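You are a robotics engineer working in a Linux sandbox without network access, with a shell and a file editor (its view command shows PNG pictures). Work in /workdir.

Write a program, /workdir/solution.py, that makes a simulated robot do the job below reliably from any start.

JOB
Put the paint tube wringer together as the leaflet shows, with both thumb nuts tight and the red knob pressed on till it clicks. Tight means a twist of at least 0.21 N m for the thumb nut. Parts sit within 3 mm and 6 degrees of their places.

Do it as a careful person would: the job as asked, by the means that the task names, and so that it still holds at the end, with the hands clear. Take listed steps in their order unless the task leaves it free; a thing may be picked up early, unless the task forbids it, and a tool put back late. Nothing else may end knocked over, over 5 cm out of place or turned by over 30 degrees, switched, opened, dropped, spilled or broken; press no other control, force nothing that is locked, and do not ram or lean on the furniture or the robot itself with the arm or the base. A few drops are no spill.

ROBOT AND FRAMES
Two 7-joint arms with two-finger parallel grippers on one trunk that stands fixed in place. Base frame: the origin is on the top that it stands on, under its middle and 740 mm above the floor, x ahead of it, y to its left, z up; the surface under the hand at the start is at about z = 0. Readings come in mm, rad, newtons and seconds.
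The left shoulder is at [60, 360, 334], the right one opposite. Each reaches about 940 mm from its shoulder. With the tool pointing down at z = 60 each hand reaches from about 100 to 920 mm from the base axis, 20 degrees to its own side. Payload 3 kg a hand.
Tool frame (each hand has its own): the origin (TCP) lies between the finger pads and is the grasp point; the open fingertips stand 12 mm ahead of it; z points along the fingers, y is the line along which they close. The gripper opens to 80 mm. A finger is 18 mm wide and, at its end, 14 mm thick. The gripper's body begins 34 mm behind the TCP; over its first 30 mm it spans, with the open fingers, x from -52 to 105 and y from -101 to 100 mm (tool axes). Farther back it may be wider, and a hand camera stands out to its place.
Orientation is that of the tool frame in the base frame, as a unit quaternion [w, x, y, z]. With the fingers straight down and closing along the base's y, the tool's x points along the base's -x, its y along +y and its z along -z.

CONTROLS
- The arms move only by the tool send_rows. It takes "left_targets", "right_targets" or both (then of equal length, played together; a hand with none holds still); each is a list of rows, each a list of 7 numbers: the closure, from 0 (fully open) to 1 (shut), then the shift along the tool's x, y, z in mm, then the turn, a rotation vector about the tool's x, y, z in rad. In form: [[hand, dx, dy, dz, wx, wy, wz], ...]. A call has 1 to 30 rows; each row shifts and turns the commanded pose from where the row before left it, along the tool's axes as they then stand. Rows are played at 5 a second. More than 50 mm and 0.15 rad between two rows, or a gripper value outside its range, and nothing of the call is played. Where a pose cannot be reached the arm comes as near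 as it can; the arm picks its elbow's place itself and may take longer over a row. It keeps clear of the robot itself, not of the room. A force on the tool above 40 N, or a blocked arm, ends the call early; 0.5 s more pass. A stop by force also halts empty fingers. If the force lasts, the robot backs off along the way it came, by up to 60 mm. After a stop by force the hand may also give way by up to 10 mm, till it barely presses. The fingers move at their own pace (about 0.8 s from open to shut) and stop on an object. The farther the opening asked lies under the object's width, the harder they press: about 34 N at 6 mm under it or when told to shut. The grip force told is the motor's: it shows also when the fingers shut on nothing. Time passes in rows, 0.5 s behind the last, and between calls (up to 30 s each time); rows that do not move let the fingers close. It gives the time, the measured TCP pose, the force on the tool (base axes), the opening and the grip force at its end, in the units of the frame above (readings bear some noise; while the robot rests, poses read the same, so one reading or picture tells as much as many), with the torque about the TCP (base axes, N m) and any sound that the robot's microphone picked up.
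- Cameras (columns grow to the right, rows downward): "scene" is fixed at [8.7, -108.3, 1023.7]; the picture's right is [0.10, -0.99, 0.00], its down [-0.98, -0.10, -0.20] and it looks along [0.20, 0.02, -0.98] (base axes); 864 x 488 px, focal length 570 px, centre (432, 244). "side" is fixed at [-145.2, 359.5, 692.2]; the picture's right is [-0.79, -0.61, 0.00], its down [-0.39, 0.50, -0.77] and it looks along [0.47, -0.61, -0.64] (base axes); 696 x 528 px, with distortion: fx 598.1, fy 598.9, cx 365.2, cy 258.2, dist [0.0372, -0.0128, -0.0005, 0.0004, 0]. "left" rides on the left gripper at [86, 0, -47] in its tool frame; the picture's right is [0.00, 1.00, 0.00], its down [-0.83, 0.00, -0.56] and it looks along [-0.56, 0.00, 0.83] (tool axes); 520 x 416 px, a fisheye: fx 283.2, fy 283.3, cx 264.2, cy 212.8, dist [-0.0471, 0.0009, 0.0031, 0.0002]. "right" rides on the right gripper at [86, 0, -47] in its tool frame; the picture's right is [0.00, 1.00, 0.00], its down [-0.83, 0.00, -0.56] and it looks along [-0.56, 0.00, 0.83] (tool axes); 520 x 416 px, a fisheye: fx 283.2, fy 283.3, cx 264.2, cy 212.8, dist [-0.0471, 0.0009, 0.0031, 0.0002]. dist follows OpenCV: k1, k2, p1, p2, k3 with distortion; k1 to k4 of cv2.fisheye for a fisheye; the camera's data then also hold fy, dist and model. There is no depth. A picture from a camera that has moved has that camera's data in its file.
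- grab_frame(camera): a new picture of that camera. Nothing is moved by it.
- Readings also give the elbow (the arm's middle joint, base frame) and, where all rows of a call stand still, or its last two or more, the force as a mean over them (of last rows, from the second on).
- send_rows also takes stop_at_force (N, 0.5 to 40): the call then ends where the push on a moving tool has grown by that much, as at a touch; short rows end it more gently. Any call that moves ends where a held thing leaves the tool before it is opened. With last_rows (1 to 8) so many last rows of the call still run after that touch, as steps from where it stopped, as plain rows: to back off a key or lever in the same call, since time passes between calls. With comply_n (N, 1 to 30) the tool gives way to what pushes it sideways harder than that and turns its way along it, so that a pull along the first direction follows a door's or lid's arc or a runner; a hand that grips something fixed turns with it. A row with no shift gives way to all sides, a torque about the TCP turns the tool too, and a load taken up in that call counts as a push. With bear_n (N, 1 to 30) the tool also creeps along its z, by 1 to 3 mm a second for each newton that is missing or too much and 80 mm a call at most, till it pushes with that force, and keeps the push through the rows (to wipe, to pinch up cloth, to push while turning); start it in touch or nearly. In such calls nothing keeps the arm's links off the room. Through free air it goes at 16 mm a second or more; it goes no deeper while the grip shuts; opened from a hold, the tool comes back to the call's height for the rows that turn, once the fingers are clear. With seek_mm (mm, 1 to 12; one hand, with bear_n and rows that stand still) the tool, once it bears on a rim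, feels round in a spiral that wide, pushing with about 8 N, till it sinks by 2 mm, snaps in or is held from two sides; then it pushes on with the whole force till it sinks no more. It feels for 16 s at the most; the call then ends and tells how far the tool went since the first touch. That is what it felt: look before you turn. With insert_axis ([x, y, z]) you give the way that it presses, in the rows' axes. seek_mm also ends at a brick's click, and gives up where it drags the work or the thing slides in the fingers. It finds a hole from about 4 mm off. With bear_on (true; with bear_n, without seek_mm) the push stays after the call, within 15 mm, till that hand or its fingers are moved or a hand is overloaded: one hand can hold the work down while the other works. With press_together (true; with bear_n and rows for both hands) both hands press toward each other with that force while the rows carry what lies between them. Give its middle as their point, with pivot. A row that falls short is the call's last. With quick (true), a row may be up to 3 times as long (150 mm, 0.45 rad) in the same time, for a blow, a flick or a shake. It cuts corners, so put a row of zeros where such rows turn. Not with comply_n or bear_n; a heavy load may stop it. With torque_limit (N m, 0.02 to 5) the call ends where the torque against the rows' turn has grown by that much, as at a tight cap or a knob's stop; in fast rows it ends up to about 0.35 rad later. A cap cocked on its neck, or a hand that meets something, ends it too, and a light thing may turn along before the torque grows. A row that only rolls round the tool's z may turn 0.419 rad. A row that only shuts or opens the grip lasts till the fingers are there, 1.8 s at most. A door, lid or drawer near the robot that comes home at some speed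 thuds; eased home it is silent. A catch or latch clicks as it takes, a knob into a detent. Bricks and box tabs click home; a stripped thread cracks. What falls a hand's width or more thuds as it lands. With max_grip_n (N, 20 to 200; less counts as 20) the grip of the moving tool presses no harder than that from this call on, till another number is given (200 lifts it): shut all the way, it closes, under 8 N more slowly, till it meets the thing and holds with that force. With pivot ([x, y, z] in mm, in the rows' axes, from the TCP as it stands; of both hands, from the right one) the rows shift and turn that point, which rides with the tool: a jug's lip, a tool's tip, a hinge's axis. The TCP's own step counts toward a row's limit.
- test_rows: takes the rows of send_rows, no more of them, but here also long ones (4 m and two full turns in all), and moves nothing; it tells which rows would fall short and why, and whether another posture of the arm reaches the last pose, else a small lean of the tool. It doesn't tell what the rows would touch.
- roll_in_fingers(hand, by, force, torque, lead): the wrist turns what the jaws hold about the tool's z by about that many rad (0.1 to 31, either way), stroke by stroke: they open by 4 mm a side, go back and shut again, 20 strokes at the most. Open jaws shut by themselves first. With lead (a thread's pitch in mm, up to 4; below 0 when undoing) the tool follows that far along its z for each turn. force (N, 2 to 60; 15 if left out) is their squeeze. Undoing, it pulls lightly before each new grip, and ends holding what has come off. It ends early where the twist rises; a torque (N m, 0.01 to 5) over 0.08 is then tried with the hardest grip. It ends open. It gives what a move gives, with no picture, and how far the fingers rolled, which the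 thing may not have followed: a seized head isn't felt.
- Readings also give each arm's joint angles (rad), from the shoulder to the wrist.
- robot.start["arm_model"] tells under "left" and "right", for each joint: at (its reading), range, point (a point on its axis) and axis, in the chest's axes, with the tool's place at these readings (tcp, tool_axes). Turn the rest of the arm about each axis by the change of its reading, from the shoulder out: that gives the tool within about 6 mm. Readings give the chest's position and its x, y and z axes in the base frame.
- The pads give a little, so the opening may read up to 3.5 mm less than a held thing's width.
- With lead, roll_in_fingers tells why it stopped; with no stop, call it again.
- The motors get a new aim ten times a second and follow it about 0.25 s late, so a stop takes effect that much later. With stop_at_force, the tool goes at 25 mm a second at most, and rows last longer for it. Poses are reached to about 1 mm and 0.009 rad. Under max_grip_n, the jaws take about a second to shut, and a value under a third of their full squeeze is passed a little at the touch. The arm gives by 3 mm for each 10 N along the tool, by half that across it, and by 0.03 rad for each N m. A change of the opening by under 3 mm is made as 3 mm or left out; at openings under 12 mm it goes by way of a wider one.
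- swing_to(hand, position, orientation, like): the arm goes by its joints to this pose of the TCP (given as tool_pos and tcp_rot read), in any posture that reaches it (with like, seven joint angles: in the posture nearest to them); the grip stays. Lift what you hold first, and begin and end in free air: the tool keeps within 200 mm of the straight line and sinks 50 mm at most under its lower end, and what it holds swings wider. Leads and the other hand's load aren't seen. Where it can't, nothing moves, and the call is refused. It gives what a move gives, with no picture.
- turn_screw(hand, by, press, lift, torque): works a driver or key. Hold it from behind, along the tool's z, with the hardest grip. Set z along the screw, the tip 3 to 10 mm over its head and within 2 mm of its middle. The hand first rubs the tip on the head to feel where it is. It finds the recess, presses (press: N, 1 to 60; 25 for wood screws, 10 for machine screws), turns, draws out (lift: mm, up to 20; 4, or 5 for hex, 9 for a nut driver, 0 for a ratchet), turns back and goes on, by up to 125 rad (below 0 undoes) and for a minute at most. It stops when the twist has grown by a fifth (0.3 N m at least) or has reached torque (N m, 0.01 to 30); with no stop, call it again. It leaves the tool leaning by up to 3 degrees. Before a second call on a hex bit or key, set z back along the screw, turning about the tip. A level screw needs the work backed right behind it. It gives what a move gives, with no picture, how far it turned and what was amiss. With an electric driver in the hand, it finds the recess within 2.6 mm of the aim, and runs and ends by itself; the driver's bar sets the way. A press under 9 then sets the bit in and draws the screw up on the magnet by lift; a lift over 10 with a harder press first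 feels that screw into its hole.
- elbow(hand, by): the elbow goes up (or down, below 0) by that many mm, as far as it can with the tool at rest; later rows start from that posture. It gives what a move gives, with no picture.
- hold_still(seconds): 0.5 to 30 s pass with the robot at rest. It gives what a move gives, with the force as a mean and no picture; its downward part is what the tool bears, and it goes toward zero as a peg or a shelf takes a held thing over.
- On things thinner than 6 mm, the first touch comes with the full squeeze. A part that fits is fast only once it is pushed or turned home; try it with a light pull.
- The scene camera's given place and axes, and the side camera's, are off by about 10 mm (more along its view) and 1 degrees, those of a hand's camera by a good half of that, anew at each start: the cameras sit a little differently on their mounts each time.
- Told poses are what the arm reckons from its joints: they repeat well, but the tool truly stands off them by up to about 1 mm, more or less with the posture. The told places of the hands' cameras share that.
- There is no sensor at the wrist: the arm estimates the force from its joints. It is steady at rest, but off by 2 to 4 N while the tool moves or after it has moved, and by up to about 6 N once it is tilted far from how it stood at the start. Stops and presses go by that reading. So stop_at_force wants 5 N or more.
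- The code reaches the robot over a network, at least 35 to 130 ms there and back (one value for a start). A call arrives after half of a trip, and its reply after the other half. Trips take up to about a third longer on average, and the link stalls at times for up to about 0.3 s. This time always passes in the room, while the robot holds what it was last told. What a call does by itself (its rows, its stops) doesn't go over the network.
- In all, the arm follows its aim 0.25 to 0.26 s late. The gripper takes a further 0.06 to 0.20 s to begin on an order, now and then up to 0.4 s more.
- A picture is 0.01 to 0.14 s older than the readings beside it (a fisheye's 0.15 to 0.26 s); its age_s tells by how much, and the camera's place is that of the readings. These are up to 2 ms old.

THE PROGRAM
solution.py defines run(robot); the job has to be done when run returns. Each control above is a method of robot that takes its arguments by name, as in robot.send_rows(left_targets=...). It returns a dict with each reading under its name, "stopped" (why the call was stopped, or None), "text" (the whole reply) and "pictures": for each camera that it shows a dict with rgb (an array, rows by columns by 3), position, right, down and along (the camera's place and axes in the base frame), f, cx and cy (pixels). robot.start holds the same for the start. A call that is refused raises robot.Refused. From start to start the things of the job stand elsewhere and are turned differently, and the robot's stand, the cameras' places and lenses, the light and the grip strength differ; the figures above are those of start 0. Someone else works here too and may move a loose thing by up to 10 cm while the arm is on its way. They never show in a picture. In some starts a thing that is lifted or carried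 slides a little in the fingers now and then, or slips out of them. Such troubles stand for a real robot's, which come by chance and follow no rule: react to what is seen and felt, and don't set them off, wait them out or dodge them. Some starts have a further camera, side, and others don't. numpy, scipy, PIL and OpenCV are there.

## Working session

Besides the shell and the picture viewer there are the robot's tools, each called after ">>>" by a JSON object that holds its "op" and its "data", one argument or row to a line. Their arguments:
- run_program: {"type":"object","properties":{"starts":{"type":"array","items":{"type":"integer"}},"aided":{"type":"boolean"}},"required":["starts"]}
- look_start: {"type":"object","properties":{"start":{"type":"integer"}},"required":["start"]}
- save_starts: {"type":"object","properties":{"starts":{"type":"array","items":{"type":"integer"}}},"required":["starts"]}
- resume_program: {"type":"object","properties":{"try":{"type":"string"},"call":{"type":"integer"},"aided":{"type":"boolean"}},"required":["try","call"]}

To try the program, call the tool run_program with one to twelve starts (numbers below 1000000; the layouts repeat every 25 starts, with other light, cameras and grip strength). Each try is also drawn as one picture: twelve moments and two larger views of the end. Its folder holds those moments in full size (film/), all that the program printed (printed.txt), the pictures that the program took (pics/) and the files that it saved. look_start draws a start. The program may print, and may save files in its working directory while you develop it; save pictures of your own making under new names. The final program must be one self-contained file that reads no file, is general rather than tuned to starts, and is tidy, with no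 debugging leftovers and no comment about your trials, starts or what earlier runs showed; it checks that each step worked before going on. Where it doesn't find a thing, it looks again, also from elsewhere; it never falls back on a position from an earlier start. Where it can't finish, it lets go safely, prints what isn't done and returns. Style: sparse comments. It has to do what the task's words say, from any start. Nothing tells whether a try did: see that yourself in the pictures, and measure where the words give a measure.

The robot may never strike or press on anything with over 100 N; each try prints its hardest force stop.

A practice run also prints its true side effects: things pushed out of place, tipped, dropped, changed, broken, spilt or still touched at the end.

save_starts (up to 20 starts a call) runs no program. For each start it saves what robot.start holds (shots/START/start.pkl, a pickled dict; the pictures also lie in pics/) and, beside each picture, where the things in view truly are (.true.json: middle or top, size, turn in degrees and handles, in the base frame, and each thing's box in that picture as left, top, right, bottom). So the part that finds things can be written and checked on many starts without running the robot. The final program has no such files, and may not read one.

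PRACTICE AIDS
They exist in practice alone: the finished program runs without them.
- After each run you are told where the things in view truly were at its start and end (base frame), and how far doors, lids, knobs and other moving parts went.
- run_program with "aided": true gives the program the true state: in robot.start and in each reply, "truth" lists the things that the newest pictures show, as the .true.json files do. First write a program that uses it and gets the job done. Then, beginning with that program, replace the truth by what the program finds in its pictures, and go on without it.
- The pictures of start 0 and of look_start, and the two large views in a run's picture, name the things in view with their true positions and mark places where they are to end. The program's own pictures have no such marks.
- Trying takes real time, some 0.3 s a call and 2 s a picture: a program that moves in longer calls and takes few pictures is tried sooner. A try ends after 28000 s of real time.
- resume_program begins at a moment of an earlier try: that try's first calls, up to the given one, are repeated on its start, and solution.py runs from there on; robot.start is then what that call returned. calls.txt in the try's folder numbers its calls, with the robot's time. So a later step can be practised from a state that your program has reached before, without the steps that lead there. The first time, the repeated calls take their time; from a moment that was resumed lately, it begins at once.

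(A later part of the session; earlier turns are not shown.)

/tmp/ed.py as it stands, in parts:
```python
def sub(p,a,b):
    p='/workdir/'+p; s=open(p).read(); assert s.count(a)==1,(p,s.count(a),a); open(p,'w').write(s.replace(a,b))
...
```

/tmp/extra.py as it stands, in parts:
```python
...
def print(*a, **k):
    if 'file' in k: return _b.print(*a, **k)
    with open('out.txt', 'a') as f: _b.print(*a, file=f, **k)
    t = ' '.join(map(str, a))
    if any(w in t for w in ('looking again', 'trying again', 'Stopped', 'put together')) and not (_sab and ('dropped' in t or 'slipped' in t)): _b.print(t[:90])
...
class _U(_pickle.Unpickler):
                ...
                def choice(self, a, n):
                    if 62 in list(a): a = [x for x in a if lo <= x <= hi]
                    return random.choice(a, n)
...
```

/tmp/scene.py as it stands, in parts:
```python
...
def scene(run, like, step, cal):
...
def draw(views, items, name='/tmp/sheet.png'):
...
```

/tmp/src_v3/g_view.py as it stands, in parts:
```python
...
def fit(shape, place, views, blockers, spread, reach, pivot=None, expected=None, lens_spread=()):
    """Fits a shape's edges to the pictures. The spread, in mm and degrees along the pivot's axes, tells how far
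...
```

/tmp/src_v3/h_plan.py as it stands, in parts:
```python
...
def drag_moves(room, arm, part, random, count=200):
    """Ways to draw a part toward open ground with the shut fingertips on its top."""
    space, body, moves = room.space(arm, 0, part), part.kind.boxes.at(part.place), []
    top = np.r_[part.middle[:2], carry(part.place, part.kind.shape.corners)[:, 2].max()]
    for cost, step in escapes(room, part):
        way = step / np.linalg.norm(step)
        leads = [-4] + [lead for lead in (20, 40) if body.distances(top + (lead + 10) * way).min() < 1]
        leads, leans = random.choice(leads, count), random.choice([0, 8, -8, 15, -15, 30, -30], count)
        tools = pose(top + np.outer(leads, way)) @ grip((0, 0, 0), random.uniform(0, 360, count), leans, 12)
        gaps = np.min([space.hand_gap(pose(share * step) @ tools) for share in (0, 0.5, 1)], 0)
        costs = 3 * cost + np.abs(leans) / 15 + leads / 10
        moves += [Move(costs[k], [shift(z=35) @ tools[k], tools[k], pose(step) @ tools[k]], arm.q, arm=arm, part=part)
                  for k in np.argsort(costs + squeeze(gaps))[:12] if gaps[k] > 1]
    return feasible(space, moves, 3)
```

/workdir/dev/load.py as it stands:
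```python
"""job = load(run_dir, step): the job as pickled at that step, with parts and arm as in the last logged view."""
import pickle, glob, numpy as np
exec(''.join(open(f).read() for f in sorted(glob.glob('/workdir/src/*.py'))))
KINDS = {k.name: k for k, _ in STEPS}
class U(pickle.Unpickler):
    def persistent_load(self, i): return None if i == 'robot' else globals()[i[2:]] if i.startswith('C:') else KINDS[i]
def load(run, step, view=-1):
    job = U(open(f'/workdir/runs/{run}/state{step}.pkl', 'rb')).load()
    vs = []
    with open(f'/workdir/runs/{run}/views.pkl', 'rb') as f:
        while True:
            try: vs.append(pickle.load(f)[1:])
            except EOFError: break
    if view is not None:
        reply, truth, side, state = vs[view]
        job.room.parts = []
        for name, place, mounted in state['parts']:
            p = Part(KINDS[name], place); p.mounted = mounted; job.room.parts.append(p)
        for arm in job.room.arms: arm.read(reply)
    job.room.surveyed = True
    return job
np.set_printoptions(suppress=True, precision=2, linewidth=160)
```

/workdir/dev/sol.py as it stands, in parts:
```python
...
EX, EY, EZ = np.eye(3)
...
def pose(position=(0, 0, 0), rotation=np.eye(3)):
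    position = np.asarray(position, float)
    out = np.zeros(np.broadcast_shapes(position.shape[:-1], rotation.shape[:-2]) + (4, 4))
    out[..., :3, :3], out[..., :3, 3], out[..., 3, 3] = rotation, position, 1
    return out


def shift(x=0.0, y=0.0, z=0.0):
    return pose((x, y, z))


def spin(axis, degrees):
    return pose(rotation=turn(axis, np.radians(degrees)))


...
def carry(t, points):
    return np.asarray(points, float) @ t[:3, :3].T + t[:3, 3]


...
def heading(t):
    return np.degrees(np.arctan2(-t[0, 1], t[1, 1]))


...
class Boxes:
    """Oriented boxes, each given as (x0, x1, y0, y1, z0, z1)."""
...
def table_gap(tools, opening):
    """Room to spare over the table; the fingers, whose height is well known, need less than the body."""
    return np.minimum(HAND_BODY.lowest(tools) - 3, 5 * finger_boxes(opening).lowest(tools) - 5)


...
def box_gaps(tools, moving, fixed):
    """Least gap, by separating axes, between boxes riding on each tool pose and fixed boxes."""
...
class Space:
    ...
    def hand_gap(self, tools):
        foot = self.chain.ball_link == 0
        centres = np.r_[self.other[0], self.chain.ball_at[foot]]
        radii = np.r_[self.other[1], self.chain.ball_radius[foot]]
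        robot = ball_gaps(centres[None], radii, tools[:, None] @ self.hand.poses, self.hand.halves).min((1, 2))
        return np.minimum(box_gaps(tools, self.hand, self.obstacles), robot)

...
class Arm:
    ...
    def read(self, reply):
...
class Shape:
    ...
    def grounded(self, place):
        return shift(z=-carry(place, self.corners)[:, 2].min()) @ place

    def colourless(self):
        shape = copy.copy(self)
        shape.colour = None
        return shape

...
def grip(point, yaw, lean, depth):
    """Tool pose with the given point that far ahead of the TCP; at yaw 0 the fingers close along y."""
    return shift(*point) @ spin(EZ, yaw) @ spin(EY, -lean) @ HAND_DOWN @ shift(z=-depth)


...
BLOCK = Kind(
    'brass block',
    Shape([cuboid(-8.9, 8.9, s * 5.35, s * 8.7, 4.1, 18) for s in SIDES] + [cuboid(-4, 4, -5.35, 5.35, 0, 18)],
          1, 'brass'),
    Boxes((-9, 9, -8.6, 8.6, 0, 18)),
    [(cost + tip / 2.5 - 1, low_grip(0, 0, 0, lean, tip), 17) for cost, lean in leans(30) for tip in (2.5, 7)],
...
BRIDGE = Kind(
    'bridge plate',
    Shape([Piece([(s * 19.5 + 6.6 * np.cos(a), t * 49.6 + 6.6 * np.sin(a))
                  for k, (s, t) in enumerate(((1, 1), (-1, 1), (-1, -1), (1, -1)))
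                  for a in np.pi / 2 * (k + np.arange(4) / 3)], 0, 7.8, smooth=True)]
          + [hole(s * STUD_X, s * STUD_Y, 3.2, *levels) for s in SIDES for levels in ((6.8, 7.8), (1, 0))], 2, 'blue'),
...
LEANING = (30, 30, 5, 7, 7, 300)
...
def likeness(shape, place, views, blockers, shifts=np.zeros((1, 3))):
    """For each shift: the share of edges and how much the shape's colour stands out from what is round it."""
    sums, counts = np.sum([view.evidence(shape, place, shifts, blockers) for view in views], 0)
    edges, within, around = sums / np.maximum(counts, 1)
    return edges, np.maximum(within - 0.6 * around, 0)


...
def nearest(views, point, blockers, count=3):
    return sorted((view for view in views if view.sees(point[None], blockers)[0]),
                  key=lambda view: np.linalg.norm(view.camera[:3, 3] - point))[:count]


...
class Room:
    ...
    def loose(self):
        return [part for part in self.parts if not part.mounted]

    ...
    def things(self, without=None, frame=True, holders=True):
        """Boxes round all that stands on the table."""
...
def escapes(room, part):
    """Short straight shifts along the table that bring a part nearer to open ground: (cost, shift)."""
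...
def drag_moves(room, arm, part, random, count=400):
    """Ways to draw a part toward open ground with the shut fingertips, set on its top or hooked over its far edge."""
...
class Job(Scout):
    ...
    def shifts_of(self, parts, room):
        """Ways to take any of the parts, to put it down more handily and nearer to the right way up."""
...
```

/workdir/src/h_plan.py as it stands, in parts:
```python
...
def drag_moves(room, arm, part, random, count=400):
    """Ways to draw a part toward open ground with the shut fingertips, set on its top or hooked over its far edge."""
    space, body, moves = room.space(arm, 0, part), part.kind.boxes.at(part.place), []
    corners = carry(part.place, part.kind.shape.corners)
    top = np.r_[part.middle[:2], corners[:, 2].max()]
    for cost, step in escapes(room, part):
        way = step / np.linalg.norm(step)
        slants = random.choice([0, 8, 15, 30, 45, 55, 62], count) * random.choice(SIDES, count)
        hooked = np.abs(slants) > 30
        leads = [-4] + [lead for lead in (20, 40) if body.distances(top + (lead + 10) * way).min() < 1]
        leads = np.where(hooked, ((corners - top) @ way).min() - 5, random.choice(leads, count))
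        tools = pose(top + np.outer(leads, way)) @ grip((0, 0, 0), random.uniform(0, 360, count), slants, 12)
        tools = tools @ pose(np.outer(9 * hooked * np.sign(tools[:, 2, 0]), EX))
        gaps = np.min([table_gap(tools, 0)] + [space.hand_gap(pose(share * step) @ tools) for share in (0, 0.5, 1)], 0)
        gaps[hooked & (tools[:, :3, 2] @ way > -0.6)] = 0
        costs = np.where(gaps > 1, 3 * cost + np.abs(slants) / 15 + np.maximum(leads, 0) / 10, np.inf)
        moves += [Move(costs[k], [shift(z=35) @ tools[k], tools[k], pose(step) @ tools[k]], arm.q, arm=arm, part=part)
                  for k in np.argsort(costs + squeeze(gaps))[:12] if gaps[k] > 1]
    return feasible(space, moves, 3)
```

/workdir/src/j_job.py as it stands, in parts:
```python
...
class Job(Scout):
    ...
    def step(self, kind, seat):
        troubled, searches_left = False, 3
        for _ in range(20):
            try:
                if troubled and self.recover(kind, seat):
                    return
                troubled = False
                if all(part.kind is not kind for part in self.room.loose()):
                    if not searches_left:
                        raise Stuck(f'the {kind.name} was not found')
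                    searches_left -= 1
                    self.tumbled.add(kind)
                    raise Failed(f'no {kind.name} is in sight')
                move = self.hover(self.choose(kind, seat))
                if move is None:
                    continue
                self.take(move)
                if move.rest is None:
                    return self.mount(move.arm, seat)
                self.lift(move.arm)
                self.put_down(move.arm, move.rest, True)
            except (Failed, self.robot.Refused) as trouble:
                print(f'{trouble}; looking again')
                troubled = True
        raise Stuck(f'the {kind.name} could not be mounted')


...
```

```bash
cd /workdir; cat > /tmp/t9.py <<'E'
exec(open('/workdir/dev/load.py').read())
job = load('067_start7000', 3, None)
part = next(p for p in job.room.loose() if p.kind is BLOCK)
arm=job.right; ch=arm.chain
print(ch.ball_at[ch.ball_link==0], ch.ball_radius[ch.ball_link==0], ch.foot)
for xy in ((160,-400),(126,-431)):
    part.place[:2,3]=xy
    space=job.room.space(arm,0,part)
    print([(round(float(c),1), *s[:2].astype(int).tolist()) for c,s in escapes(job.room,part)][:80])
    for slant in (45,55,62,70,-45,-55,-62,-70):
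        out=[]
        for yaw in range(0,360,10):
            t=grip((0,0,0),yaw,slant,12); h=t[:3,2]*[1,1,0]; h/=np.linalg.norm(h)
            t=pose(np.r_[xy,18]+14*h)@t@pose(9*np.sign(t[2,0])*EX)
            g=space.hand_gap(t[None])[0]; b=box_gaps(t[None],space.hand,space.obstacles)[0]; tg=table_gap(t[None],0)[0]
            out.append((round(float(min(g,tg)),1), round(float(b),1), round(float(tg),1), round(float(np.degrees(np.arctan2(h[1],h[0]))))))
        print(xy,slant,sorted(out)[-3:])
E
python3 /tmp/t9.py
```

```text
[[  62.74 -353.38   50.  ]
 [  62.74 -353.38   72.  ]
 [  62.74 -353.38   95.  ]
 [  62.74 -353.38  118.  ]] [95 95 95 95] [  60.24 -359.88    0.  ]
[(7.4, -40, -60), (7.0, -30, -60), (5.7, -20, -70), (6.7, -20, -60), (7.1, -20, -50), (5.2, -10, -70), (5.7, -10, -60), (6.7, -10, -50), (7.1, -10, -40), (4.2, 0, -70), (5.2, 0, -60), (5.7, 0, -50), (6.7, 0, -40), (7.1, 0, -30), (3.8, 10, -70), (4.2, 10, -60), (5.2, 10, -50), (5.7, 10, -40), (6.7, 10, -30), (7.1, 10, -20), (2.8, 20, -70), (3.8, 20, -60), (4.2, 20, -50), (5.2, 20, -40), (5.7, 20, -30), (6.7, 20, -20), (7.1, 20, -10), (2.8, 30, -60), (3.8, 30, -50), (4.2, 30, -40), (5.2, 30, -30), (5.7, 30, -20), (6.7, 30, -10), (7.7, 30, 0), (2.4, 40, -60), (2.8, 40, -50), (3.8, 40, -40), (4.2, 40, -30), (5.2, 40, -20), (6.2, 40, -10), (7.2, 40, 0), (2.4, 50, -50), (2.8, 50, -40), (3.8, 50, -30), (4.8, 50, -20), (5.8, 50, -10), (6.8, 50, 0), (7.8, 50, 10), (2.4, 60, -40), (3.4, 60, -30), (4.4, 60, -20), (5.4, 60, -10), (6.4, 60, 0), (7.4, 60, 10), (4.0, 70, -20), (5.0, 70, -10), (6.0, 70, 0), (7.0, 70, 10)]
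(160, -400) 45 [(-13.9, 2.5, -3.5, 140), (-12.1, 2.5, -3.5, 160), (-11.9, 2.5, -3.5, 150)]
(160, -400) 55 [(-19.7, -13.7, -19.7, 160), (-19.7, -13.7, -19.7, 170), (-19.7, -13.7, -19.7, 180)]
(160, -400) 62 [(-33.6, -27.6, -33.6, 160), (-33.6, -27.6, -33.6, 170), (-33.6, -27.6, -33.6, 180)]
(160, -400) 70 [(-49.2, -43.2, -49.2, 160), (-49.2, -43.2, -49.2, 170), (-49.2, -43.2, -49.2, 180)]
(160, -400) -45 [(-32.3, -3.8, 23.5, 110), (-32.1, -16.4, 23.5, 150), (-31.7, -15.0, 23.5, -160)]
(160, -400) -55 [(-15.5, -0.3, 11.3, 140), (-12.8, 4.1, 11.3, 160), (-12.6, 0.8, 11.3, 150)]
(160, -400) -62 [(-10.4, 7.6, 2.9, 140), (-8.6, 7.9, 2.9, 160), (-8.4, 7.3, 2.9, 150)]
(160, -400) -70 [(-8.4, -0.6, -6.6, 140), (-6.6, -0.6, -6.6, 150), (-6.6, -0.6, -6.6, 160)]
[(7.0, -50, -50), (5.7, -40, -60), (6.7, -40, -50), (7.7, -40, -40), (5.2, -30, -60), (6.2, -30, -50), (7.2, -30, -40), (3.8, -20, -70), (4.8, -20, -60), (5.8, -20, -50), (6.8, -20, -40), (7.8, -20, -30), (3.4, -10, -70), (4.4, -10, -60), (5.4, -10, -50), (6.4, -10, -40), (7.4, -10, -30), (3.0, 0, -70), (4.0, 0, -60), (5.0, 0, -50), (6.0, 0, -40), (7.0, 0, -30), (2.8, 10, -70), (3.8, 10, -60), (4.8, 10, -50), (5.7, 10, -40), (6.7, 10, -30), (7.1, 10, -20), (2.4, 20, -70), (3.4, 20, -60), (4.2, 20, -50), (5.2, 20, -40), (5.7, 20, -30), (6.7, 20, -20), (7.1, 20, -10), (2.8, 30, -60), (3.8, 30, -50), (4.2, 30, -40), (5.2, 30, -30), (5.7, 30, -20), (6.7, 30, -10), (7.1, 30, 0), (2.4, 40, -60), (2.8, 40, -50), (3.8, 40, -40), (4.2, 40, -30), (5.2, 40, -20), (5.7, 40, -10), (6.7, 40, 0), (7.1, 40, 10), (2.4, 50, -50), (2.8, 50, -40), (3.8, 50, -30), (4.2, 50, -20), (5.2, 50, -10), (5.7, 50, 0), (6.7, 50, 10), (7.1, 50, 20), (7.7, 50, 30), (2.4, 60, -40), (2.8, 60, -30), (3.8, 60, -20), (4.2, 60, -10), (5.2, 60, 0), (5.7, 60, 10),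 (6.3, 60, 20), (7.3, 60, 30), (2.8, 70, -20), (3.8, 70, -10), (4.2, 70, 0), (4.9, 70, 10), (5.9, 70, 20)]
(126, -431) 45 [(-20.7, -5.0, -3.5, 140), (-20.3, -4.7, -3.5, 120), (-19.1, -6.4, -3.5, 130)]
(126, -431) 55 [(-19.7, -13.7, -19.7, 120), (-19.7, -13.7, -19.7, 130), (-19.7, -13.7, -19.7, 140)]
(126, -431) 62 [(-33.6, -27.6, -33.6, 160), (-33.6, -27.6, -33.6, 170), (-33.6, -27.6, -33.6, 180)]
(126, -431) 70 [(-49.2, -43.2, -49.2, 160), (-49.2, -43.2, -49.2, 170), (-49.2, -43.2, -49.2, 180)]
(126, -431) -45 [(-39.5, -18.6, 23.5, 130), (-37.0, -17.7, 23.5, 80), (-36.0, -12.9, 23.5, 180)]
(126, -431) -55 [(-21.7, -7.4, 11.3, 140), (-21.2, -7.7, 11.3, 120), (-19.9, -6.1, 11.3, 130)]
(126, -431) -62 [(-17.3, -0.7, 2.9, 140), (-16.9, -2.6, 2.9, 120), (-15.7, -2.1, 2.9, 130)]
(126, -431) -70 [(-15.2, -0.6, -6.6, 140), (-14.8, -1.4, -6.6, 120), (-13.6, -0.6, -6.6, 130)]
```

```bash
cd /workdir; nproc; cat > /tmp/t10.py <<'E'
import os; os.environ['OMP_NUM_THREADS']='1'; os.environ['OPENBLAS_NUM_THREADS']='1'
exec(open('/workdir/dev/load.py').read())
import sys
from multiprocessing import Pool
def case(a):
    name, r, b, yaw = a
    job = load('067_start7000', 3, None)
    job.park = lambda arm: None
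    kind = KINDS[name]
    part = next(p for p in job.room.loose() if p.kind is kind)
    job.room.parts = [p for p in job.room.parts if p.mounted or p is part]
    part.place = shift(62.7+r*np.cos(np.radians(b)), -353.4+r*np.sin(np.radians(b)), part.place[2,3]) @ spin(EZ, yaw+b) @ pose((0,0,0), (spin(EZ,-heading(part.place))@part.place)[:3,:3])
    s = job.shifts_of([part], job.room)
    d = [] if s else drag_moves(job.room, job.right, part, job.random)
    return a, s and round(float(s[0].cost),1), d and (round(float(d[0].cost),1), round(float(np.degrees(np.arccos(-d[0].path[1][2,2])))))
with Pool(4) as p:
    for x in p.imap(case, list(product(('brass block','thumb nut'),(110,120,130,145),(-45,30),(0,45)))): print(x, flush=True)
E
timeout 560 python3 /tmp/t10.py
```

```text
2
(('brass block', 110, -45, 0), 20.8, [])
(('brass block', 110, -45, 45), [], [])
(('brass block', 110, 30, 0), [], [])
(('brass block', 110, 30, 45), [], [])
(('brass block', 120, -45, 0), 18.5, [])
(('brass block', 120, -45, 45), 20.6, [])
(('brass block', 120, 30, 0), 19.5, [])
(('brass block', 120, 30, 45), 21.5, [])
(('brass block', 130, -45, 0), 16.0, [])
(('brass block', 130, -45, 45), 17.1, [])
(('brass block', 130, 30, 0), 15.9, [])
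(('brass block', 130, 30, 45), 17.9, [])
(('brass block', 145, -45, 0), 13.9, [])
(('brass block', 145, -45, 45), 14.2, [])
(('brass block', 145, 30, 0), 14.0, [])
(('brass block', 145, 30, 45), 14.4, [])
(('thumb nut', 110, -45, 0), 25.1, [])
(('thumb nut', 110, -45, 45), 21.4, [])
(('thumb nut', 110, 30, 0), [], [])
(('thumb nut', 110, 30, 45), [], [])
(('thumb nut', 120, -45, 0), 17.8, [])
(('thumb nut', 120, -45, 45), 18.2, [])
(('thumb nut', 120, 30, 0), 24.8, [])
(('thumb nut', 120, 30, 45), 23.0, [])
(('thumb nut', 130, -45, 0), 15.6, [])
(('thumb nut', 130, -45, 45), 16.2, [])
(('thumb nut', 130, 30, 0), 16.1, [])
(('thumb nut', 130, 30, 45), 16.1, [])
(('thumb nut', 145, -45, 0), 13.8, [])
(('thumb nut', 145, -45, 45), 13.5, [])
(('thumb nut', 145, 30, 0), 13.4, [])
(('thumb nut', 145, 30, 45), 13.4, [])
```

```bash
cd /workdir; cp /tmp/src_v3/h_plan.py src/h_plan.py; python3 - <<'E'
import sys; sys.path.insert(0,'/tmp')
from ed import sub
sub('src/h_plan.py', "leads, leans = random.choice(leads, count), random.choice([0, 8, -8, 15, -15, 30, -30], count)", "leads, slants = random.choice(leads, count), random.choice([0, 8, -8, 15, -15, 30, -30], count)")
sub('src/h_plan.py', "random.uniform(0, 360, count), leans, 12)", "random.uniform(0, 360, count), slants, 12)")
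sub('src/h_plan.py', "np.abs(leans) / 15", "np.abs(slants) / 15")
sub('src/j_job.py', """        troubled, searches_left = False, 3
        for _ in range(20):""", """        troubled, searches_left = False, 4
        for _ in range(26):""")
E
diff -ru /tmp/src_v3 src | grep '^[+-]'; cat runs/066_start7918/printed.txt | cut -c1-150 | uniq -c; cat /tmp/t7.py /tmp/scene.py
```

```text
--- /tmp/src_v3/f_kinds.py	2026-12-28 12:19:21.966839568 +0000
+++ src/f_kinds.py	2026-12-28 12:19:21.995135948 +0000
-        self.mounted, self.cleared, self.shifts = False, False, 0
+        self.mounted = self.cleared = self.doubted = False
+        self.shifts = 0
--- /tmp/src_v3/h_plan.py	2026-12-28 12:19:21.967308848 +0000
+++ src/h_plan.py	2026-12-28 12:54:28.667650556 +0000
-        leads, leans = random.choice(leads, count), random.choice([0, 8, -8, 15, -15, 30, -30], count)
-        tools = pose(top + np.outer(leads, way)) @ grip((0, 0, 0), random.uniform(0, 360, count), leans, 12)
+        leads, slants = random.choice(leads, count), random.choice([0, 8, -8, 15, -15, 30, -30], count)
+        tools = pose(top + np.outer(leads, way)) @ grip((0, 0, 0), random.uniform(0, 360, count), slants, 12)
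-        costs = 3 * cost + np.abs(leans) / 15 + leads / 10
+        costs = 3 * cost + np.abs(slants) / 15 + leads / 10
--- /tmp/src_v3/i_survey.py	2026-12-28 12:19:21.966950458 +0000
+++ src/i_survey.py	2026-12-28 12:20:45.809824927 +0000
-                if score > (LIKELY if max(apart(place, part.place)) < 4 else CERTAIN):
+                if score > (CERTAIN if part.doubted or max(apart(place, part.place)) > 4 else LIKELY):
--- /tmp/src_v3/j_job.py	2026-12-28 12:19:21.967235318 +0000
+++ src/j_job.py	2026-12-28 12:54:28.668584447 +0000
-            toll += 10 * (stage + part.shifts) + 14 * (not turning)
+            openness = room.things(part).distances(part.middle).min()
+            toll += 10 * (stage + part.shifts) + max(14, openness / 3) * (not turning)
-                    if not arm.move(shift(*(end - arm.tool)[:2, 3]) @ arm.tool, speed=25, bear_n=8, stop_at_force=15):
+                    if not arm.move(shift(*(end - arm.tool)[:2, 3]) @ arm.tool, speed=25, stop_at_force=15,
+                                    bear_n=8, insert_axis=(-arm.tool[2, :3]).tolist()):
-        place, blockers = part.place, self.room.screens(part)
+        place, blockers, part.doubted = part.place, self.room.screens(part), True
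-        arm.held, arm.held_width = part, arm.width
+        arm.held, arm.held_width, part.doubted = part, arm.width, False
-        troubled, searches_left = False, 3
-        for _ in range(20):
+        troubled, searches_left = False, 4
+        for _ in range(26):
      1 the brass block slipped out of the fingers; looking again
      5 the brass block may not lie as it was put down; looking again
      1 the bridge plate slipped out of the fingers; looking again
      1 the right arm was stopped: stopped (right hand): the held thing left the tool; the commanded pose is now the measured one; trying again
      1 the bridge plate slipped out of the fingers; looking again
      1 the bridge plate had to be drawn into the open; looking again
      2 the left arm found no way; looking again
      1 the right hand met something on its way; looking again
      1 the fingers did not close well on the bridge plate; looking again
      1 the bridge plate had to be drawn into the open; looking again
      1 the left arm found no way; looking again
      7 the right hand met something on its way; looking again
      3 the fingers did not close well on the bridge plate; looking again
      1 Stopped, since the bridge plate could not be mounted. Not done: bridge plate, thumb nut, thumb nut, tube guide, red knob
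exec(open('/tmp/scene.py').read())
job,view=scene('066_start7918','061_start6018',4,[8,9,10,11]); room=job.room
room.parts=[p for p in room.parts if p.kind is not BRIDGE]
for ids in ((112,113,114),(109,110,111),(132,133,134),(149,150,151),(163,164,165),(192,193,194),(197,198,199)):
    t=time.time(); f=detect_propped(BRIDGE,[view(i) for i in ids],room.frame,room.things())
    print(ids,round(time.time()-t),[(round(float(s),2),carry(p,BRIDGE.shape.middle).round().tolist(),p[:3,2].round(2).tolist()) for p,s in sorted(f,key=lambda x:-x[1])[:3]],flush=True)
    if ids[0]==112: best=max(f,key=lambda x:x[1])[0]
draw([view(i) for i in (112,113,114,115,116,117)],[(BRIDGE.shape,best)])
pickle.dump(best,open('/tmp/best.pkl','wb'))
exec(open('/workdir/dev/load.py').read())
import json, time
def scene(run, like, step, cal):
    job = load(like, step, None); room = job.room
    fs=sorted(glob.glob(f'/workdir/runs/{run}/pics/*_right.png')+glob.glob(f'/workdir/runs/{run}/pics/*_left.png'),key=lambda f:int(f.split('/')[-1].split('_')[0]))
    nominal = pose(CAMERA_AT, (turn(EY, np.radians(-34)) @ np.array([[0,-1,0],[1,0,0],[0,0,1.]])))
    cache={}
    def view(i):
        if i in cache: return cache[i]
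        pic=json.load(open(fs[i].replace('.png','.json'))); pic['rgb']=cv2.imread(fs[i])[...,::-1].copy()
        arm=job.right if 'right' in fs[i] else job.left
        cam=pose(pic['position'], Rotation.from_matrix(np.array([pic[k] for k in ('right','down','along')]).T).as_matrix())
        keep=arm.tool,arm.q,arm.width
        arm.tool=cam@inverse(nominal); arm.width=30
        v=View(pic,arm,room.other(arm)); v.robot=(HAND_BODY+finger_boxes(30)).at(arm.tool).without_near(v.told[:3,3],20)
        arm.tool,arm.q,arm.width=keep
        cache[i]=v; return v
    job.views_of=lambda *a,**k:[view(i) for i in cal]
    job.calibrate(job.right)
    return job, view
def draw(views, items, name='/tmp/sheet.png'):
    ims=[]
    for v in views:
        im=cv2.resize(v.rgb[...,::-1],None,fx=1.5,fy=1.5)
        for (shape,place),c in zip(items,[(0,255,255),(0,0,255),(255,0,255),(255,255,255)]):
            idx=shape.facing(carry(inverse(place),v.camera[:3,3]),place[2,:3])
            for p in v.project(carry(place,shape.points[idx])): cv2.circle(im,tuple((1.5*p).round().astype(int).tolist()),1,c,-1)
        ims.append(im[40:540,130:650])
    while len(ims)%3: ims.append(ims[0]*0)
    cv2.imwrite(name,np.vstack([np.hstack(ims[i:i+3]) for i in range(0,len(ims),3)]))
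```

```bash
cd /workdir; cat > /tmp/t11.py <<'E'
exec(open('/tmp/scene.py').read())
job,view=scene('066_start7918','061_start6018',4,[8,9,10,11]); room=job.room
room.parts=[p for p in room.parts if p.kind is not BRIDGE]
def detect_propped(kind, views, frame, things):
    shape, grid, tries = kind.shape.colourless(), np.mgrid[-72:73:4, -50:41:3, :1].reshape(3, -1).T, []
    views = nearest(views, carry(frame, (0, 0, 120)), things)
    for yaw, tilt in product(range(0, 360, 10), (48, 58, 68, 78)) if views else ():
        axes = frame @ spin(EZ, yaw)
        place, shifts = axes @ shift(0, -60, 4) @ shape.grounded(spin(EX, tilt)), grid @ axes[:3, :3].T
        shifts = shifts[np.abs(box_gaps(pose(shifts) @ place, kind.boxes, things)) < 3]
        if len(shifts):
            scores = np.prod(likeness(kind.shape, place, views, Boxes(), shifts), 0)
            tries.append((scores.max(), pose(shifts[scores.argmax()]) @ place))
    over = shift(*shape.middle) @ spin(EY, 180) @ shift(*-shape.middle)
    out=[]
    for _, place in sorted(tries, key=lambda result: -result[0])[:6]:
        for side in (np.eye(4), over):
            p,e=fit(kind.shape, place@side, views, things, LEANING, 6)
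            p,e=fit(kind.shape, p, views, things, LEANING, 3)
            out.append((p,e,likeness(kind.shape,p,views,things)[1][0]))
    return out
for ids in ((112,113,114),(109,110,111),(132,133,134),(149,150,151),(163,164,165),(192,193,194),(197,198,199)):
    t=time.time(); f=detect_propped(BRIDGE,[view(i) for i in ids],room.frame,room.things())
    print(ids,round(time.time()-t),[(round(float(s),2),round(float(c),2),carry(p,BRIDGE.shape.middle).round().tolist(),p[:3,2].round(2).tolist()) for p,s,c in sorted(f,key=lambda x:-x[1])[:3]],flush=True)
    if ids[0]==132: best=max(f,key=lambda x:x[1])[0]
draw([view(i) for i in (112,113,114,132,133,134)],[(BRIDGE.shape,best)])
E
python3 /tmp/t11.py; cat src/g_view.py
```

```text
right camera fitted, share 0.74 0 [-0.44  5.86  3.59 -0.    0.01  0.  ] [ 310.3 -250.3    0.3] 0.18
(112, 113, 114) 7 [(0.27, 0.58, [342.0, -258.0, 59.0], [-0.92, -0.09, -0.38]), (0.26, 0.57, [254.0, -235.0, 53.0], [-0.84, 0.03, 0.54]), (0.26, 0.67, [341.0, -258.0, 58.0], [0.92, 0.09, 0.38])]
(109, 110, 111) 7 [(0.36, 0.68, [340.0, -255.0, 61.0], [0.95, -0.01, 0.31]), (0.34, 0.62, [336.0, -254.0, 60.0], [0.92, 0.01, 0.38]), (0.33, 0.62, [335.0, -255.0, 61.0], [-0.92, 0.02, -0.39])]
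(132, 133, 134) 7 [(0.32, 0.61, [338.0, -252.0, 62.0], [-0.92, -0.03, -0.39]), (0.31, 0.41, [312.0, -188.0, 59.0], [0.03, -0.99, -0.15]), (0.3, 0.6, [338.0, -252.0, 62.0], [0.92, 0.03, 0.39])]
(149, 150, 151) 6 [(0.37, 0.6, [310.0, -187.0, 59.0], [-0.03, -0.99, -0.15]), (0.32, 0.61, [311.0, -188.0, 59.0], [-0.0, 0.99, 0.15]), (0.31, 0.0, [317.0, -325.0, 58.0], [0.08, -0.87, 0.49])]
(163, 164, 165) 5 [(0.3, 0.55, [310.0, -188.0, 58.0], [-0.0, -0.99, -0.16]), (0.29, 0.0, [316.0, -323.0, 57.0], [0.09, -0.89, 0.44]), (0.28, 0.82, [355.0, -247.0, 52.0], [-0.77, -0.1, -0.64])]
(192, 193, 194) 6 [(0.28, 0.63, [335.0, -270.0, 55.0], [0.95, 0.03, 0.32]), (0.25, 0.63, [410.0, -256.0, 40.0], [0.71, 0.01, 0.71]), (0.25, 0.58, [391.0, -248.0, 47.0], [0.48, -0.41, 0.78])]
(197, 198, 199) 5 [(0.27, 0.58, [409.0, -256.0, 43.0], [0.72, 0.01, 0.69]), (0.25, 0.5, [407.0, -255.0, 47.0], [-0.73, 0.0, -0.68]), (0.25, 0.62, [335.0, -269.0, 55.0], [0.94, -0.04, 0.35])]
# ---------------------------------------------------------------- pictures

# Limits of greenness and of warmth.
COLOURS = {'table': (0.125, 9, -0.36, 0.12), 'blue': (-0.12, 9, -9, -0.42), 'red': (-9, -0.2, 0.5, 9),
           'brass': (0.12, 9, 0.25, 9), 'grey': (-0.15, 0.11, -0.32, 0.36), 'steel': (-0.16, 0.11, -0.32, 0.54),
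           'black': (-0.18, 0.11, -0.32, 0.7)}


def chroma(rgb):
    """Greenness and warmth of each pixel, with the light's cast taken out by way of the green table."""
    red, green, blue = cv2.split(np.log(cv2.GaussianBlur(rgb.astype(np.float32), (0, 0), 0.8) + 20))
    greenness, warmth = green - (red + blue) / 2, red - blue + 0.13
    table = (greenness > 0.15) & (np.abs(warmth) < 0.35)
    return cv2.merge([greenness, warmth - np.float32(np.median(warmth[table]) if table.mean() > 0.02 else 0)])


class View:
    """A picture from a hand camera, with the pose that the arm had."""

    def __init__(self, picture, arm, other):
        self.arm, self.tool, self.opening = arm, arm.tool, arm.width
        axes = np.array([picture[key] for key in ('right', 'down', 'along')]).T
        self.told = pose(carry(arm.tool, CAMERA_AT), Rotation.from_matrix(axes).as_matrix())
        self.focal = np.array([picture['f'], picture['fy']])
        self.centre = np.array([picture['cx'], picture['cy']])
        self.distortion = np.r_[picture['dist'][::-1], 1]
        self.rgb = picture['rgb']
        self.tones = cv2.GaussianBlur(16 * np.sqrt(self.rgb.astype(np.float32) + 6), (0, 0), 0.6)
        self.chroma = chroma(self.rgb)
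        dx, dy = (cv2.Sobel(self.tones, -1, *order) / 8 for order in ((1, 0), (0, 1)))
        tensor = np.stack([(dx * dx).sum(-1), 2 * (dx * dy).sum(-1), (dy * dy).sum(-1)], -1)
        self.lines = cv2.GaussianBlur(tensor / (tensor[..., :1] + tensor[..., 2:] + 36), (0, 0), 0.8)
        self.robot = ((HAND_BODY + finger_boxes(arm.width)).at(arm.tool) + HAND_BODY.at(other.tool)
                     + arm.links() + other.links()).without_near(self.told[:3, 3], 20)

    @property
    def camera(self):
        return self.told @ self.arm.lens

    def pixels(self, local):
        radius = np.maximum(np.hypot(local[..., 0], local[..., 1]), 1e-9)
        angle = np.arctan2(radius, local[..., 2])
        scale = np.minimum(angle, 1.5) * np.polyval(self.distortion, np.minimum(angle, 1.5) ** 2) / radius
        return local[..., :2] * scale[..., None] * self.focal + self.centre

    def project(self, points):
        return self.pixels(carry(inverse(self.camera), points))

    def inside(self, pixels, border=4):
        size = np.array(self.rgb.shape[1::-1]) - 1
        return (((pixels > border) & (pixels < size - border)).all(-1)
                & (np.linalg.norm(pixels - size / 2, axis=-1) < 0.53 * size[0]))

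    def sees(self, points, blockers):
        seen = self.inside(self.project(points))
        seen[seen] = ~(self.robot + blockers).hide(points[seen], self.camera[:3, 3])
        return seen

    def shows(self, shape, place, blockers):
        return self.sees(carry(place, shape.points[::5]), blockers).mean() > 0.4

    def colour(self, names, pixels):
        """How surely each pixel has one of the named colours."""
        values = self.sample(self.chroma, pixels)
        depths = [np.minimum(values - COLOURS[name][::2], COLOURS[name][1::2] - values).min(-1) for name in names]
        return np.clip(0.5 + np.max(depths, 0) / 0.07, 0, 1)

    def sample(self, image, pixels):
        pixels = pixels.astype(np.float32)
        return cv2.remap(image, pixels[..., 0], pixels[..., 1], cv2.INTER_LINEAR, borderMode=cv2.BORDER_REPLICATE)

    def find_edges(self, pixels, normals, reach):
        """Offset along each normal to the most likely edge, and that edge's strength."""
        steps = np.arange(-reach - 1, reach + 1.01, 0.5)
        lines = pixels[:, None] + normals[:, None] * steps[:, None]
        sideways = (normals[:, ::-1] * [1, -1])[:, None]
        profile = sum(self.sample(self.tones, lines + k * sideways) for k in (-1.3, 0, 1.3)) / 3
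        slope = np.linalg.norm(profile[:, 2:] - profile[:, :-2], axis=2)
        before, here, after, steps = slope[:, :-2], slope[:, 1:-1], slope[:, 2:], steps[2:-2]
        peak = (here >= after) & (here > before)
        k = np.argmax(peak * np.minimum(here, 20) * np.exp(-0.5 * (steps / (0.6 * reach)) ** 2), 1)
        a, b, c, found = (array[np.arange(len(k)), k] for array in (before, here, after, peak))
        return steps[k] + 0.5 * np.clip(0.5 * (a - c) / np.minimum(a - 2 * b + c, -1e-6), -1, 1), b * found

    def outline(self, shape, place, blockers):
        """The shape's visible edge points: index, place and slopes of the projection, normals in the picture."""
        local = inverse(self.camera) @ place
        index = shape.facing(inverse(local)[:3, 3], place[2, :3])
        index = index[self.sees(carry(place, shape.points[index]), blockers)]
        points = carry(local, shape.points[index])
        slopes = np.stack([self.pixels(points + 0.05 * axis) - self.pixels(points) for axis in np.eye(3)], -1) / 0.05
        along = rotate(slopes, shape.tangents[index] @ local[:3, :3].T)
        along /= np.maximum(np.linalg.norm(along, axis=1), 1e-9)[:, None]
        return index, points, slopes, along[:, ::-1] * [1, -1]

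    def match(self, shape, place, pivot, blockers, reach):
        """For the shape's visible edge points: how they move with the pivot and the lens, offsets, weights."""
        index, points, slopes, normals = self.outline(shape, place, blockers)
        if not len(index):
            return np.zeros((0, 12)), np.zeros(0), np.zeros(0)
        # From close by, a pixel is finer than the shape is known.
        grain = max(1, 150 / np.linalg.norm(points.mean(0)))
        offsets, strength = self.find_edges(self.pixels(points), normals, round(2 * grain * reach) / 2)
        push = np.einsum('ni,nij->nj', normals, slopes) / grain
        own = push @ (inverse(self.camera) @ pivot)[:3, :3]
        levers = carry(inverse(pivot) @ self.camera, points)
        jacobian = np.c_[own, np.cross(levers, own), -push, -np.cross(points, push)]
        return jacobian, offsets / grain, np.clip((strength - 2) / 6, 0, 1)

    def evidence(self, shape, place, shifts, blockers):
        """For the shape moved by each shift: sums and counts of edges along it, its colour in it and round it."""
        index, points, slopes, normals = (column[::1 + len(column) // 150]
                                          for column in self.outline(shape, place, blockers))
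        cores = carry(place, shape.cores(place[2, :3]))
        cores = cores[self.sees(cores, blockers)]
        if len(index) < 6 or len(cores) < 3:
            return np.zeros((2, 3, len(shifts)))
        pixels = self.project(carry(self.camera, points) + shifts[:, None])
        across = np.c_[normals[:, 0] ** 2, normals.prod(1), normals[:, 1] ** 2]
        edges = (self.sample(self.lines, pixels) * across).sum(-1)
        layers = edges, np.ones_like(edges), np.zeros_like(edges)
        if shape.colour:
            colours = shape.colours(place[2, :3])
            back, aside = inverse(place) @ self.camera, rotate(np.linalg.pinv(slopes), 3 * normals)
            rim = [(pixels + 3 * side * normals)[:, ~shape.hides(carry(back, 3 * (points + side * aside)), back[:3, 3])]
                   for side in SIDES]
            layers = (edges, self.colour(colours, self.project(cores + shifts[:, None])),
                      self.colour(colours, np.concatenate(rim + [pixels[:, :1]], 1)))
        return np.array([[layer.sum(1) for layer in layers], [np.ones_like(layer).sum(1) for layer in layers]], float)


def fit(shape, place, views, blockers, spread, reach, pivot=None, expected=None, lens_spread=()):
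    """Fits a shape's edges to the pictures. The spread, in mm and degrees along the pivot's axes, tells how far
    it may lie from where it is expected. With lens_spread the camera's mount is fitted too. Each view gets slack
    for the arm's own error, and along its line of sight for the error in the shape's size.
    Returns the place and the share of its edge points that lie on an edge."""
    arm, expected = views[0].arm, place if expected is None else expected
    pivot = shift(*carry(place, shape.middle)) if pivot is None else pivot
    free, slack = 6 + len(lens_spread), np.zeros((len(views), 3))
    sights = [(carry(place, shape.middle) - view.camera[:3, 3]) @ pivot[:3, :3] * 0.25 / shape.radius for view in views]
    stiffness = inverse(block_diag(
        np.diag(np.r_[spread, lens_spread] * np.tile([1, 1, 1] + [np.pi / 180] * 3, 2)[:free]) ** 2,
        *(np.outer(sight, sight) + np.eye(3) * (0.4 if len(views) > 1 else 0.01) ** 2 for sight in sights)))
    for reach in [r for r in (20, 14, 10, 8, 6, 4, 4, 3, 3) if r <= reach] + [2, 2, 1.5]:
        turned = max((place @ phase for phase in shape.phases), default=place,
                     key=lambda turned: likeness(shape.colourless(), turned, views, blockers)[0][0])
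        matches = [view.match(shape, shift(*pivot[:3, :3] @ own) @ turned, pivot, blockers, reach)
                   for view, own in zip(views, slack)]
        jacobian, offsets, strength = (np.concatenate(column) for column in zip(*matches))
        if len(offsets) < 8:
            return expected, 0.0
        trust = np.concatenate([np.full(len(m[1]), min(1, 60 / max(len(m[1]), 1))) for m in matches]) / 0.4 ** 2
        strayed = step_of(inverse(pivot) @ place @ inverse(expected) @ pivot)
        drift = np.r_[np.r_[strayed, step_of(arm.lens)][:free], slack.ravel()]
        jacobian, step = np.c_[jacobian[:, :free], block_diag(*(m[0][:, :3] for m in matches))], np.zeros(len(drift))
        for _ in range(6):
            misfit = offsets - jacobian @ step
            weight = trust * strength / (1 + (misfit / max(0.4, reach / 5)) ** 2)
            step = np.linalg.solve((jacobian.T * weight) @ jacobian + stiffness,
                                   jacobian.T @ (weight * offsets) - stiffness @ drift)
        place = pivot @ nudge(step[:6]) @ inverse(pivot) @ place
        slack += step[free:].reshape(-1, 3)
        if shape.axis is not None:
            place = place @ nudge(np.r_[0, 0, 0, shape.axis * (step_of(inverse(place) @ expected)[3:] @ shape.axis)])
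        if lens_spread:
            arm.lens = arm.lens @ nudge(step[6:12])
    return place, float(np.mean(strength * (np.abs(misfit) < 0.8)))
```

View /tmp/sheet.png

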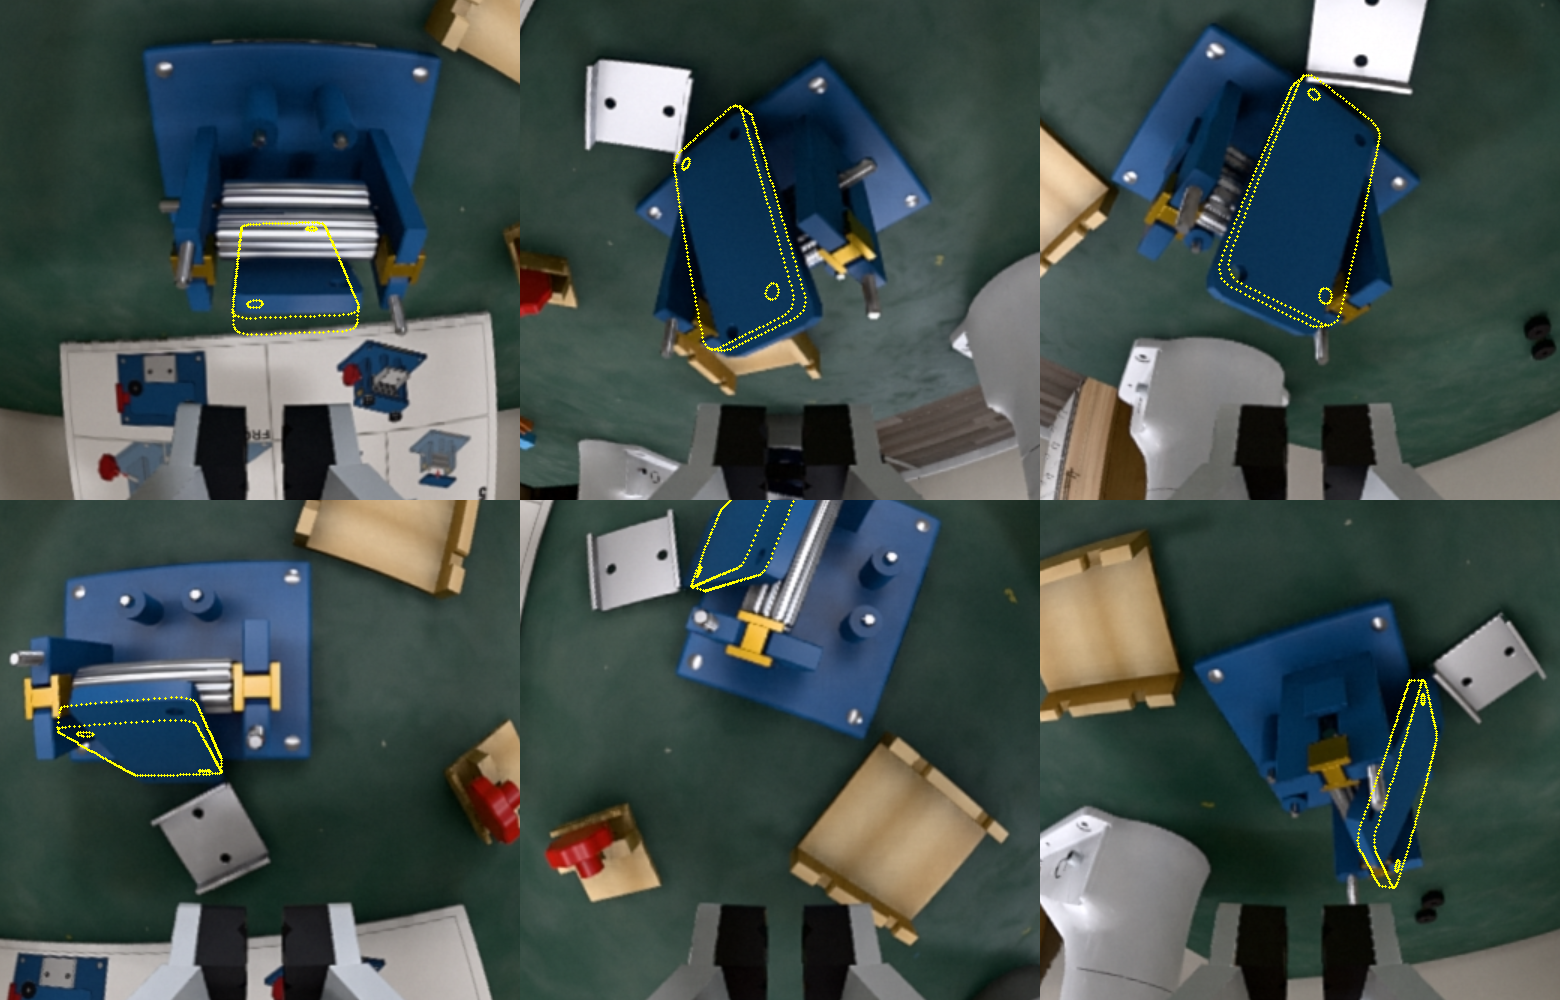

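```bash
cd /workdir; cat > /tmp/t11.py <<'E'
exec(open('/tmp/scene.py').read())
job,view=scene('066_start7918','061_start6018',4,[8,9,10,11]); room=job.room
room.parts=[p for p in room.parts if p.kind is not BRIDGE]
def detect_propped(kind, views, frame, things):
    shape, grid, tries = kind.shape, np.mgrid[-72:73:3, -50:51:2, :1].reshape(3, -1).T, []
    views = nearest(views, carry(frame, (0, 0, 120)), things)
    for yaw, tilt in product(range(0, 360, 10), range(42, 83, 5)) if views else ():
        axes = frame @ spin(EZ, yaw)
        place, shifts = axes @ shift(0, -60, 4) @ shape.grounded(spin(EX, tilt)), grid @ axes[:3, :3].T
        shifts = shifts[np.abs(box_gaps(pose(shifts) @ place, kind.boxes, things) + 3) < 5]
        if len(shifts):
            scores = np.prod(likeness(kind.shape, place, views, Boxes(), shifts), 0)
            tries.append((scores.max(), pose(shifts[scores.argmax()]) @ place))
    over = shift(*shape.middle) @ spin(EY, 180) @ shift(*-shape.middle)
    out=[]
    for _, place in sorted(tries, key=lambda result: -result[0])[:10]:
        for side in (np.eye(4), over):
            p,e=fit(kind.shape, place@side, views, things, LEANING, 10)
            p,e=fit(kind.shape, p, views, things, LEANING, 4)
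            out.append((p,e,likeness(kind.shape,p,views,things)[1][0]))
    return out
for ids in ((112,113,114),(109,110,111),(132,133,134),(149,150,151),(163,164,165),(192,193,194),(197,198,199)):
    t=time.time(); f=detect_propped(BRIDGE,[view(i) for i in ids],room.frame,room.things())
    print(ids,round(time.time()-t),[(round(float(s),2),round(float(c),2),carry(p,BRIDGE.shape.middle).round().tolist(),p[:3,2].round(2).tolist()) for p,s,c in sorted(f,key=lambda x:-x[1])[:3]],flush=True)
    if ids[0]==112: best=max(f,key=lambda x:x[1])[0]
draw([view(i) for i in (112,113,114,132,133,134)],[(BRIDGE.shape,best)])
E
python3 /tmp/t11.py; grep -n "^BRIDGE" -A12 src/f_kinds.py
```

```text
right camera fitted, share 0.74 0 [-0.44  5.86  3.59 -0.    0.01  0.  ] [ 310.3 -250.3    0.3] 0.18
(112, 113, 114) 33 [(0.89, 0.83, [331.0, -252.0, 62.0], [0.89, -0.0, 0.46]), (0.89, 0.83, [331.0, -252.0, 62.0], [0.89, -0.0, 0.46]), (0.89, 0.83, [331.0, -252.0, 62.0], [0.89, -0.0, 0.46])]
(109, 110, 111) 35 [(0.88, 0.73, [331.0, -252.0, 62.0], [0.89, 0.0, 0.46]), (0.88, 0.73, [331.0, -252.0, 62.0], [0.89, 0.0, 0.46]), (0.88, 0.73, [331.0, -252.0, 62.0], [0.89, 0.0, 0.46])]
(132, 133, 134) 31 [(0.82, 0.77, [339.0, -253.0, 51.0], [0.86, 0.01, 0.5]), (0.82, 0.77, [339.0, -253.0, 51.0], [0.86, 0.01, 0.5]), (0.78, 0.77, [339.0, -253.0, 51.0], [-0.86, -0.0, -0.5])]
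(149, 150, 151) 32 [(0.9, 0.83, [347.0, -257.0, 47.0], [0.79, 0.01, 0.61]), (0.78, 0.84, [347.0, -257.0, 47.0], [-0.79, -0.01, -0.61]), (0.66, 0.83, [342.0, -256.0, 53.0], [0.77, 0.0, 0.64])]
(163, 164, 165) 34 [(0.87, 0.84, [349.0, -256.0, 46.0], [0.77, 0.01, 0.64]), (0.87, 0.84, [349.0, -256.0, 46.0], [0.77, 0.01, 0.64]), (0.76, 0.84, [349.0, -256.0, 46.0], [-0.77, -0.0, -0.64])]
(192, 193, 194) 31 [(0.43, 0.59, [311.0, -186.0, 61.0], [0.01, -1.0, -0.09]), (0.41, 0.65, [339.0, -247.0, 59.0], [0.87, -0.46, 0.17]), (0.4, 0.62, [340.0, -248.0, 56.0], [-0.88, 0.44, -0.17])]
(197, 198, 199) 35 [(0.47, 0.59, [312.0, -186.0, 63.0], [0.01, 1.0, 0.08]), (0.42, 0.68, [339.0, -247.0, 58.0], [-0.87, 0.45, -0.18]), (0.42, 0.65, [340.0, -248.0, 56.0], [0.87, -0.45, 0.17])]
98:BRIDGE = Kind(
99-    'bridge plate',
100-    Shape([Piece([(s * 19.5 + 6.6 * np.cos(a), t * 49.6 + 6.6 * np.sin(a))
101-                  for k, (s, t) in enumerate(((1, 1), (-1, 1), (-1, -1), (1, -1)))
102-                  for a in np.pi / 2 * (k + np.arange(4) / 3)], 0, 7.8, smooth=True)]
103-          + [hole(s * STUD_X, s * STUD_Y, 3.2, *levels) for s in SIDES for levels in ((6.8, 7.8), (1, 0))], 2, 'blue'),
104-    Boxes((-26, 26, -56, 56, 0, 8)),
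105-    [(2 * cost + abs(y) / 10, low_grip(0, y, 90, lean, 1.3), 52) for y in (0, 15, -15) for cost, lean in leans(30)],
106-    [Pinch(patch(y=(-45, 45), z=(0, 8)), 90, 52)],
107-    HALF_TURNS, HALF_TURNS, [(0, [shift(z=36), shift(z=23), shift()])],
108-    [UPRIGHT, (1, spin(EX, 90)), (2, spin(EX, 180))])
109-NUT = Kind(
110-    'thumb nut',
```

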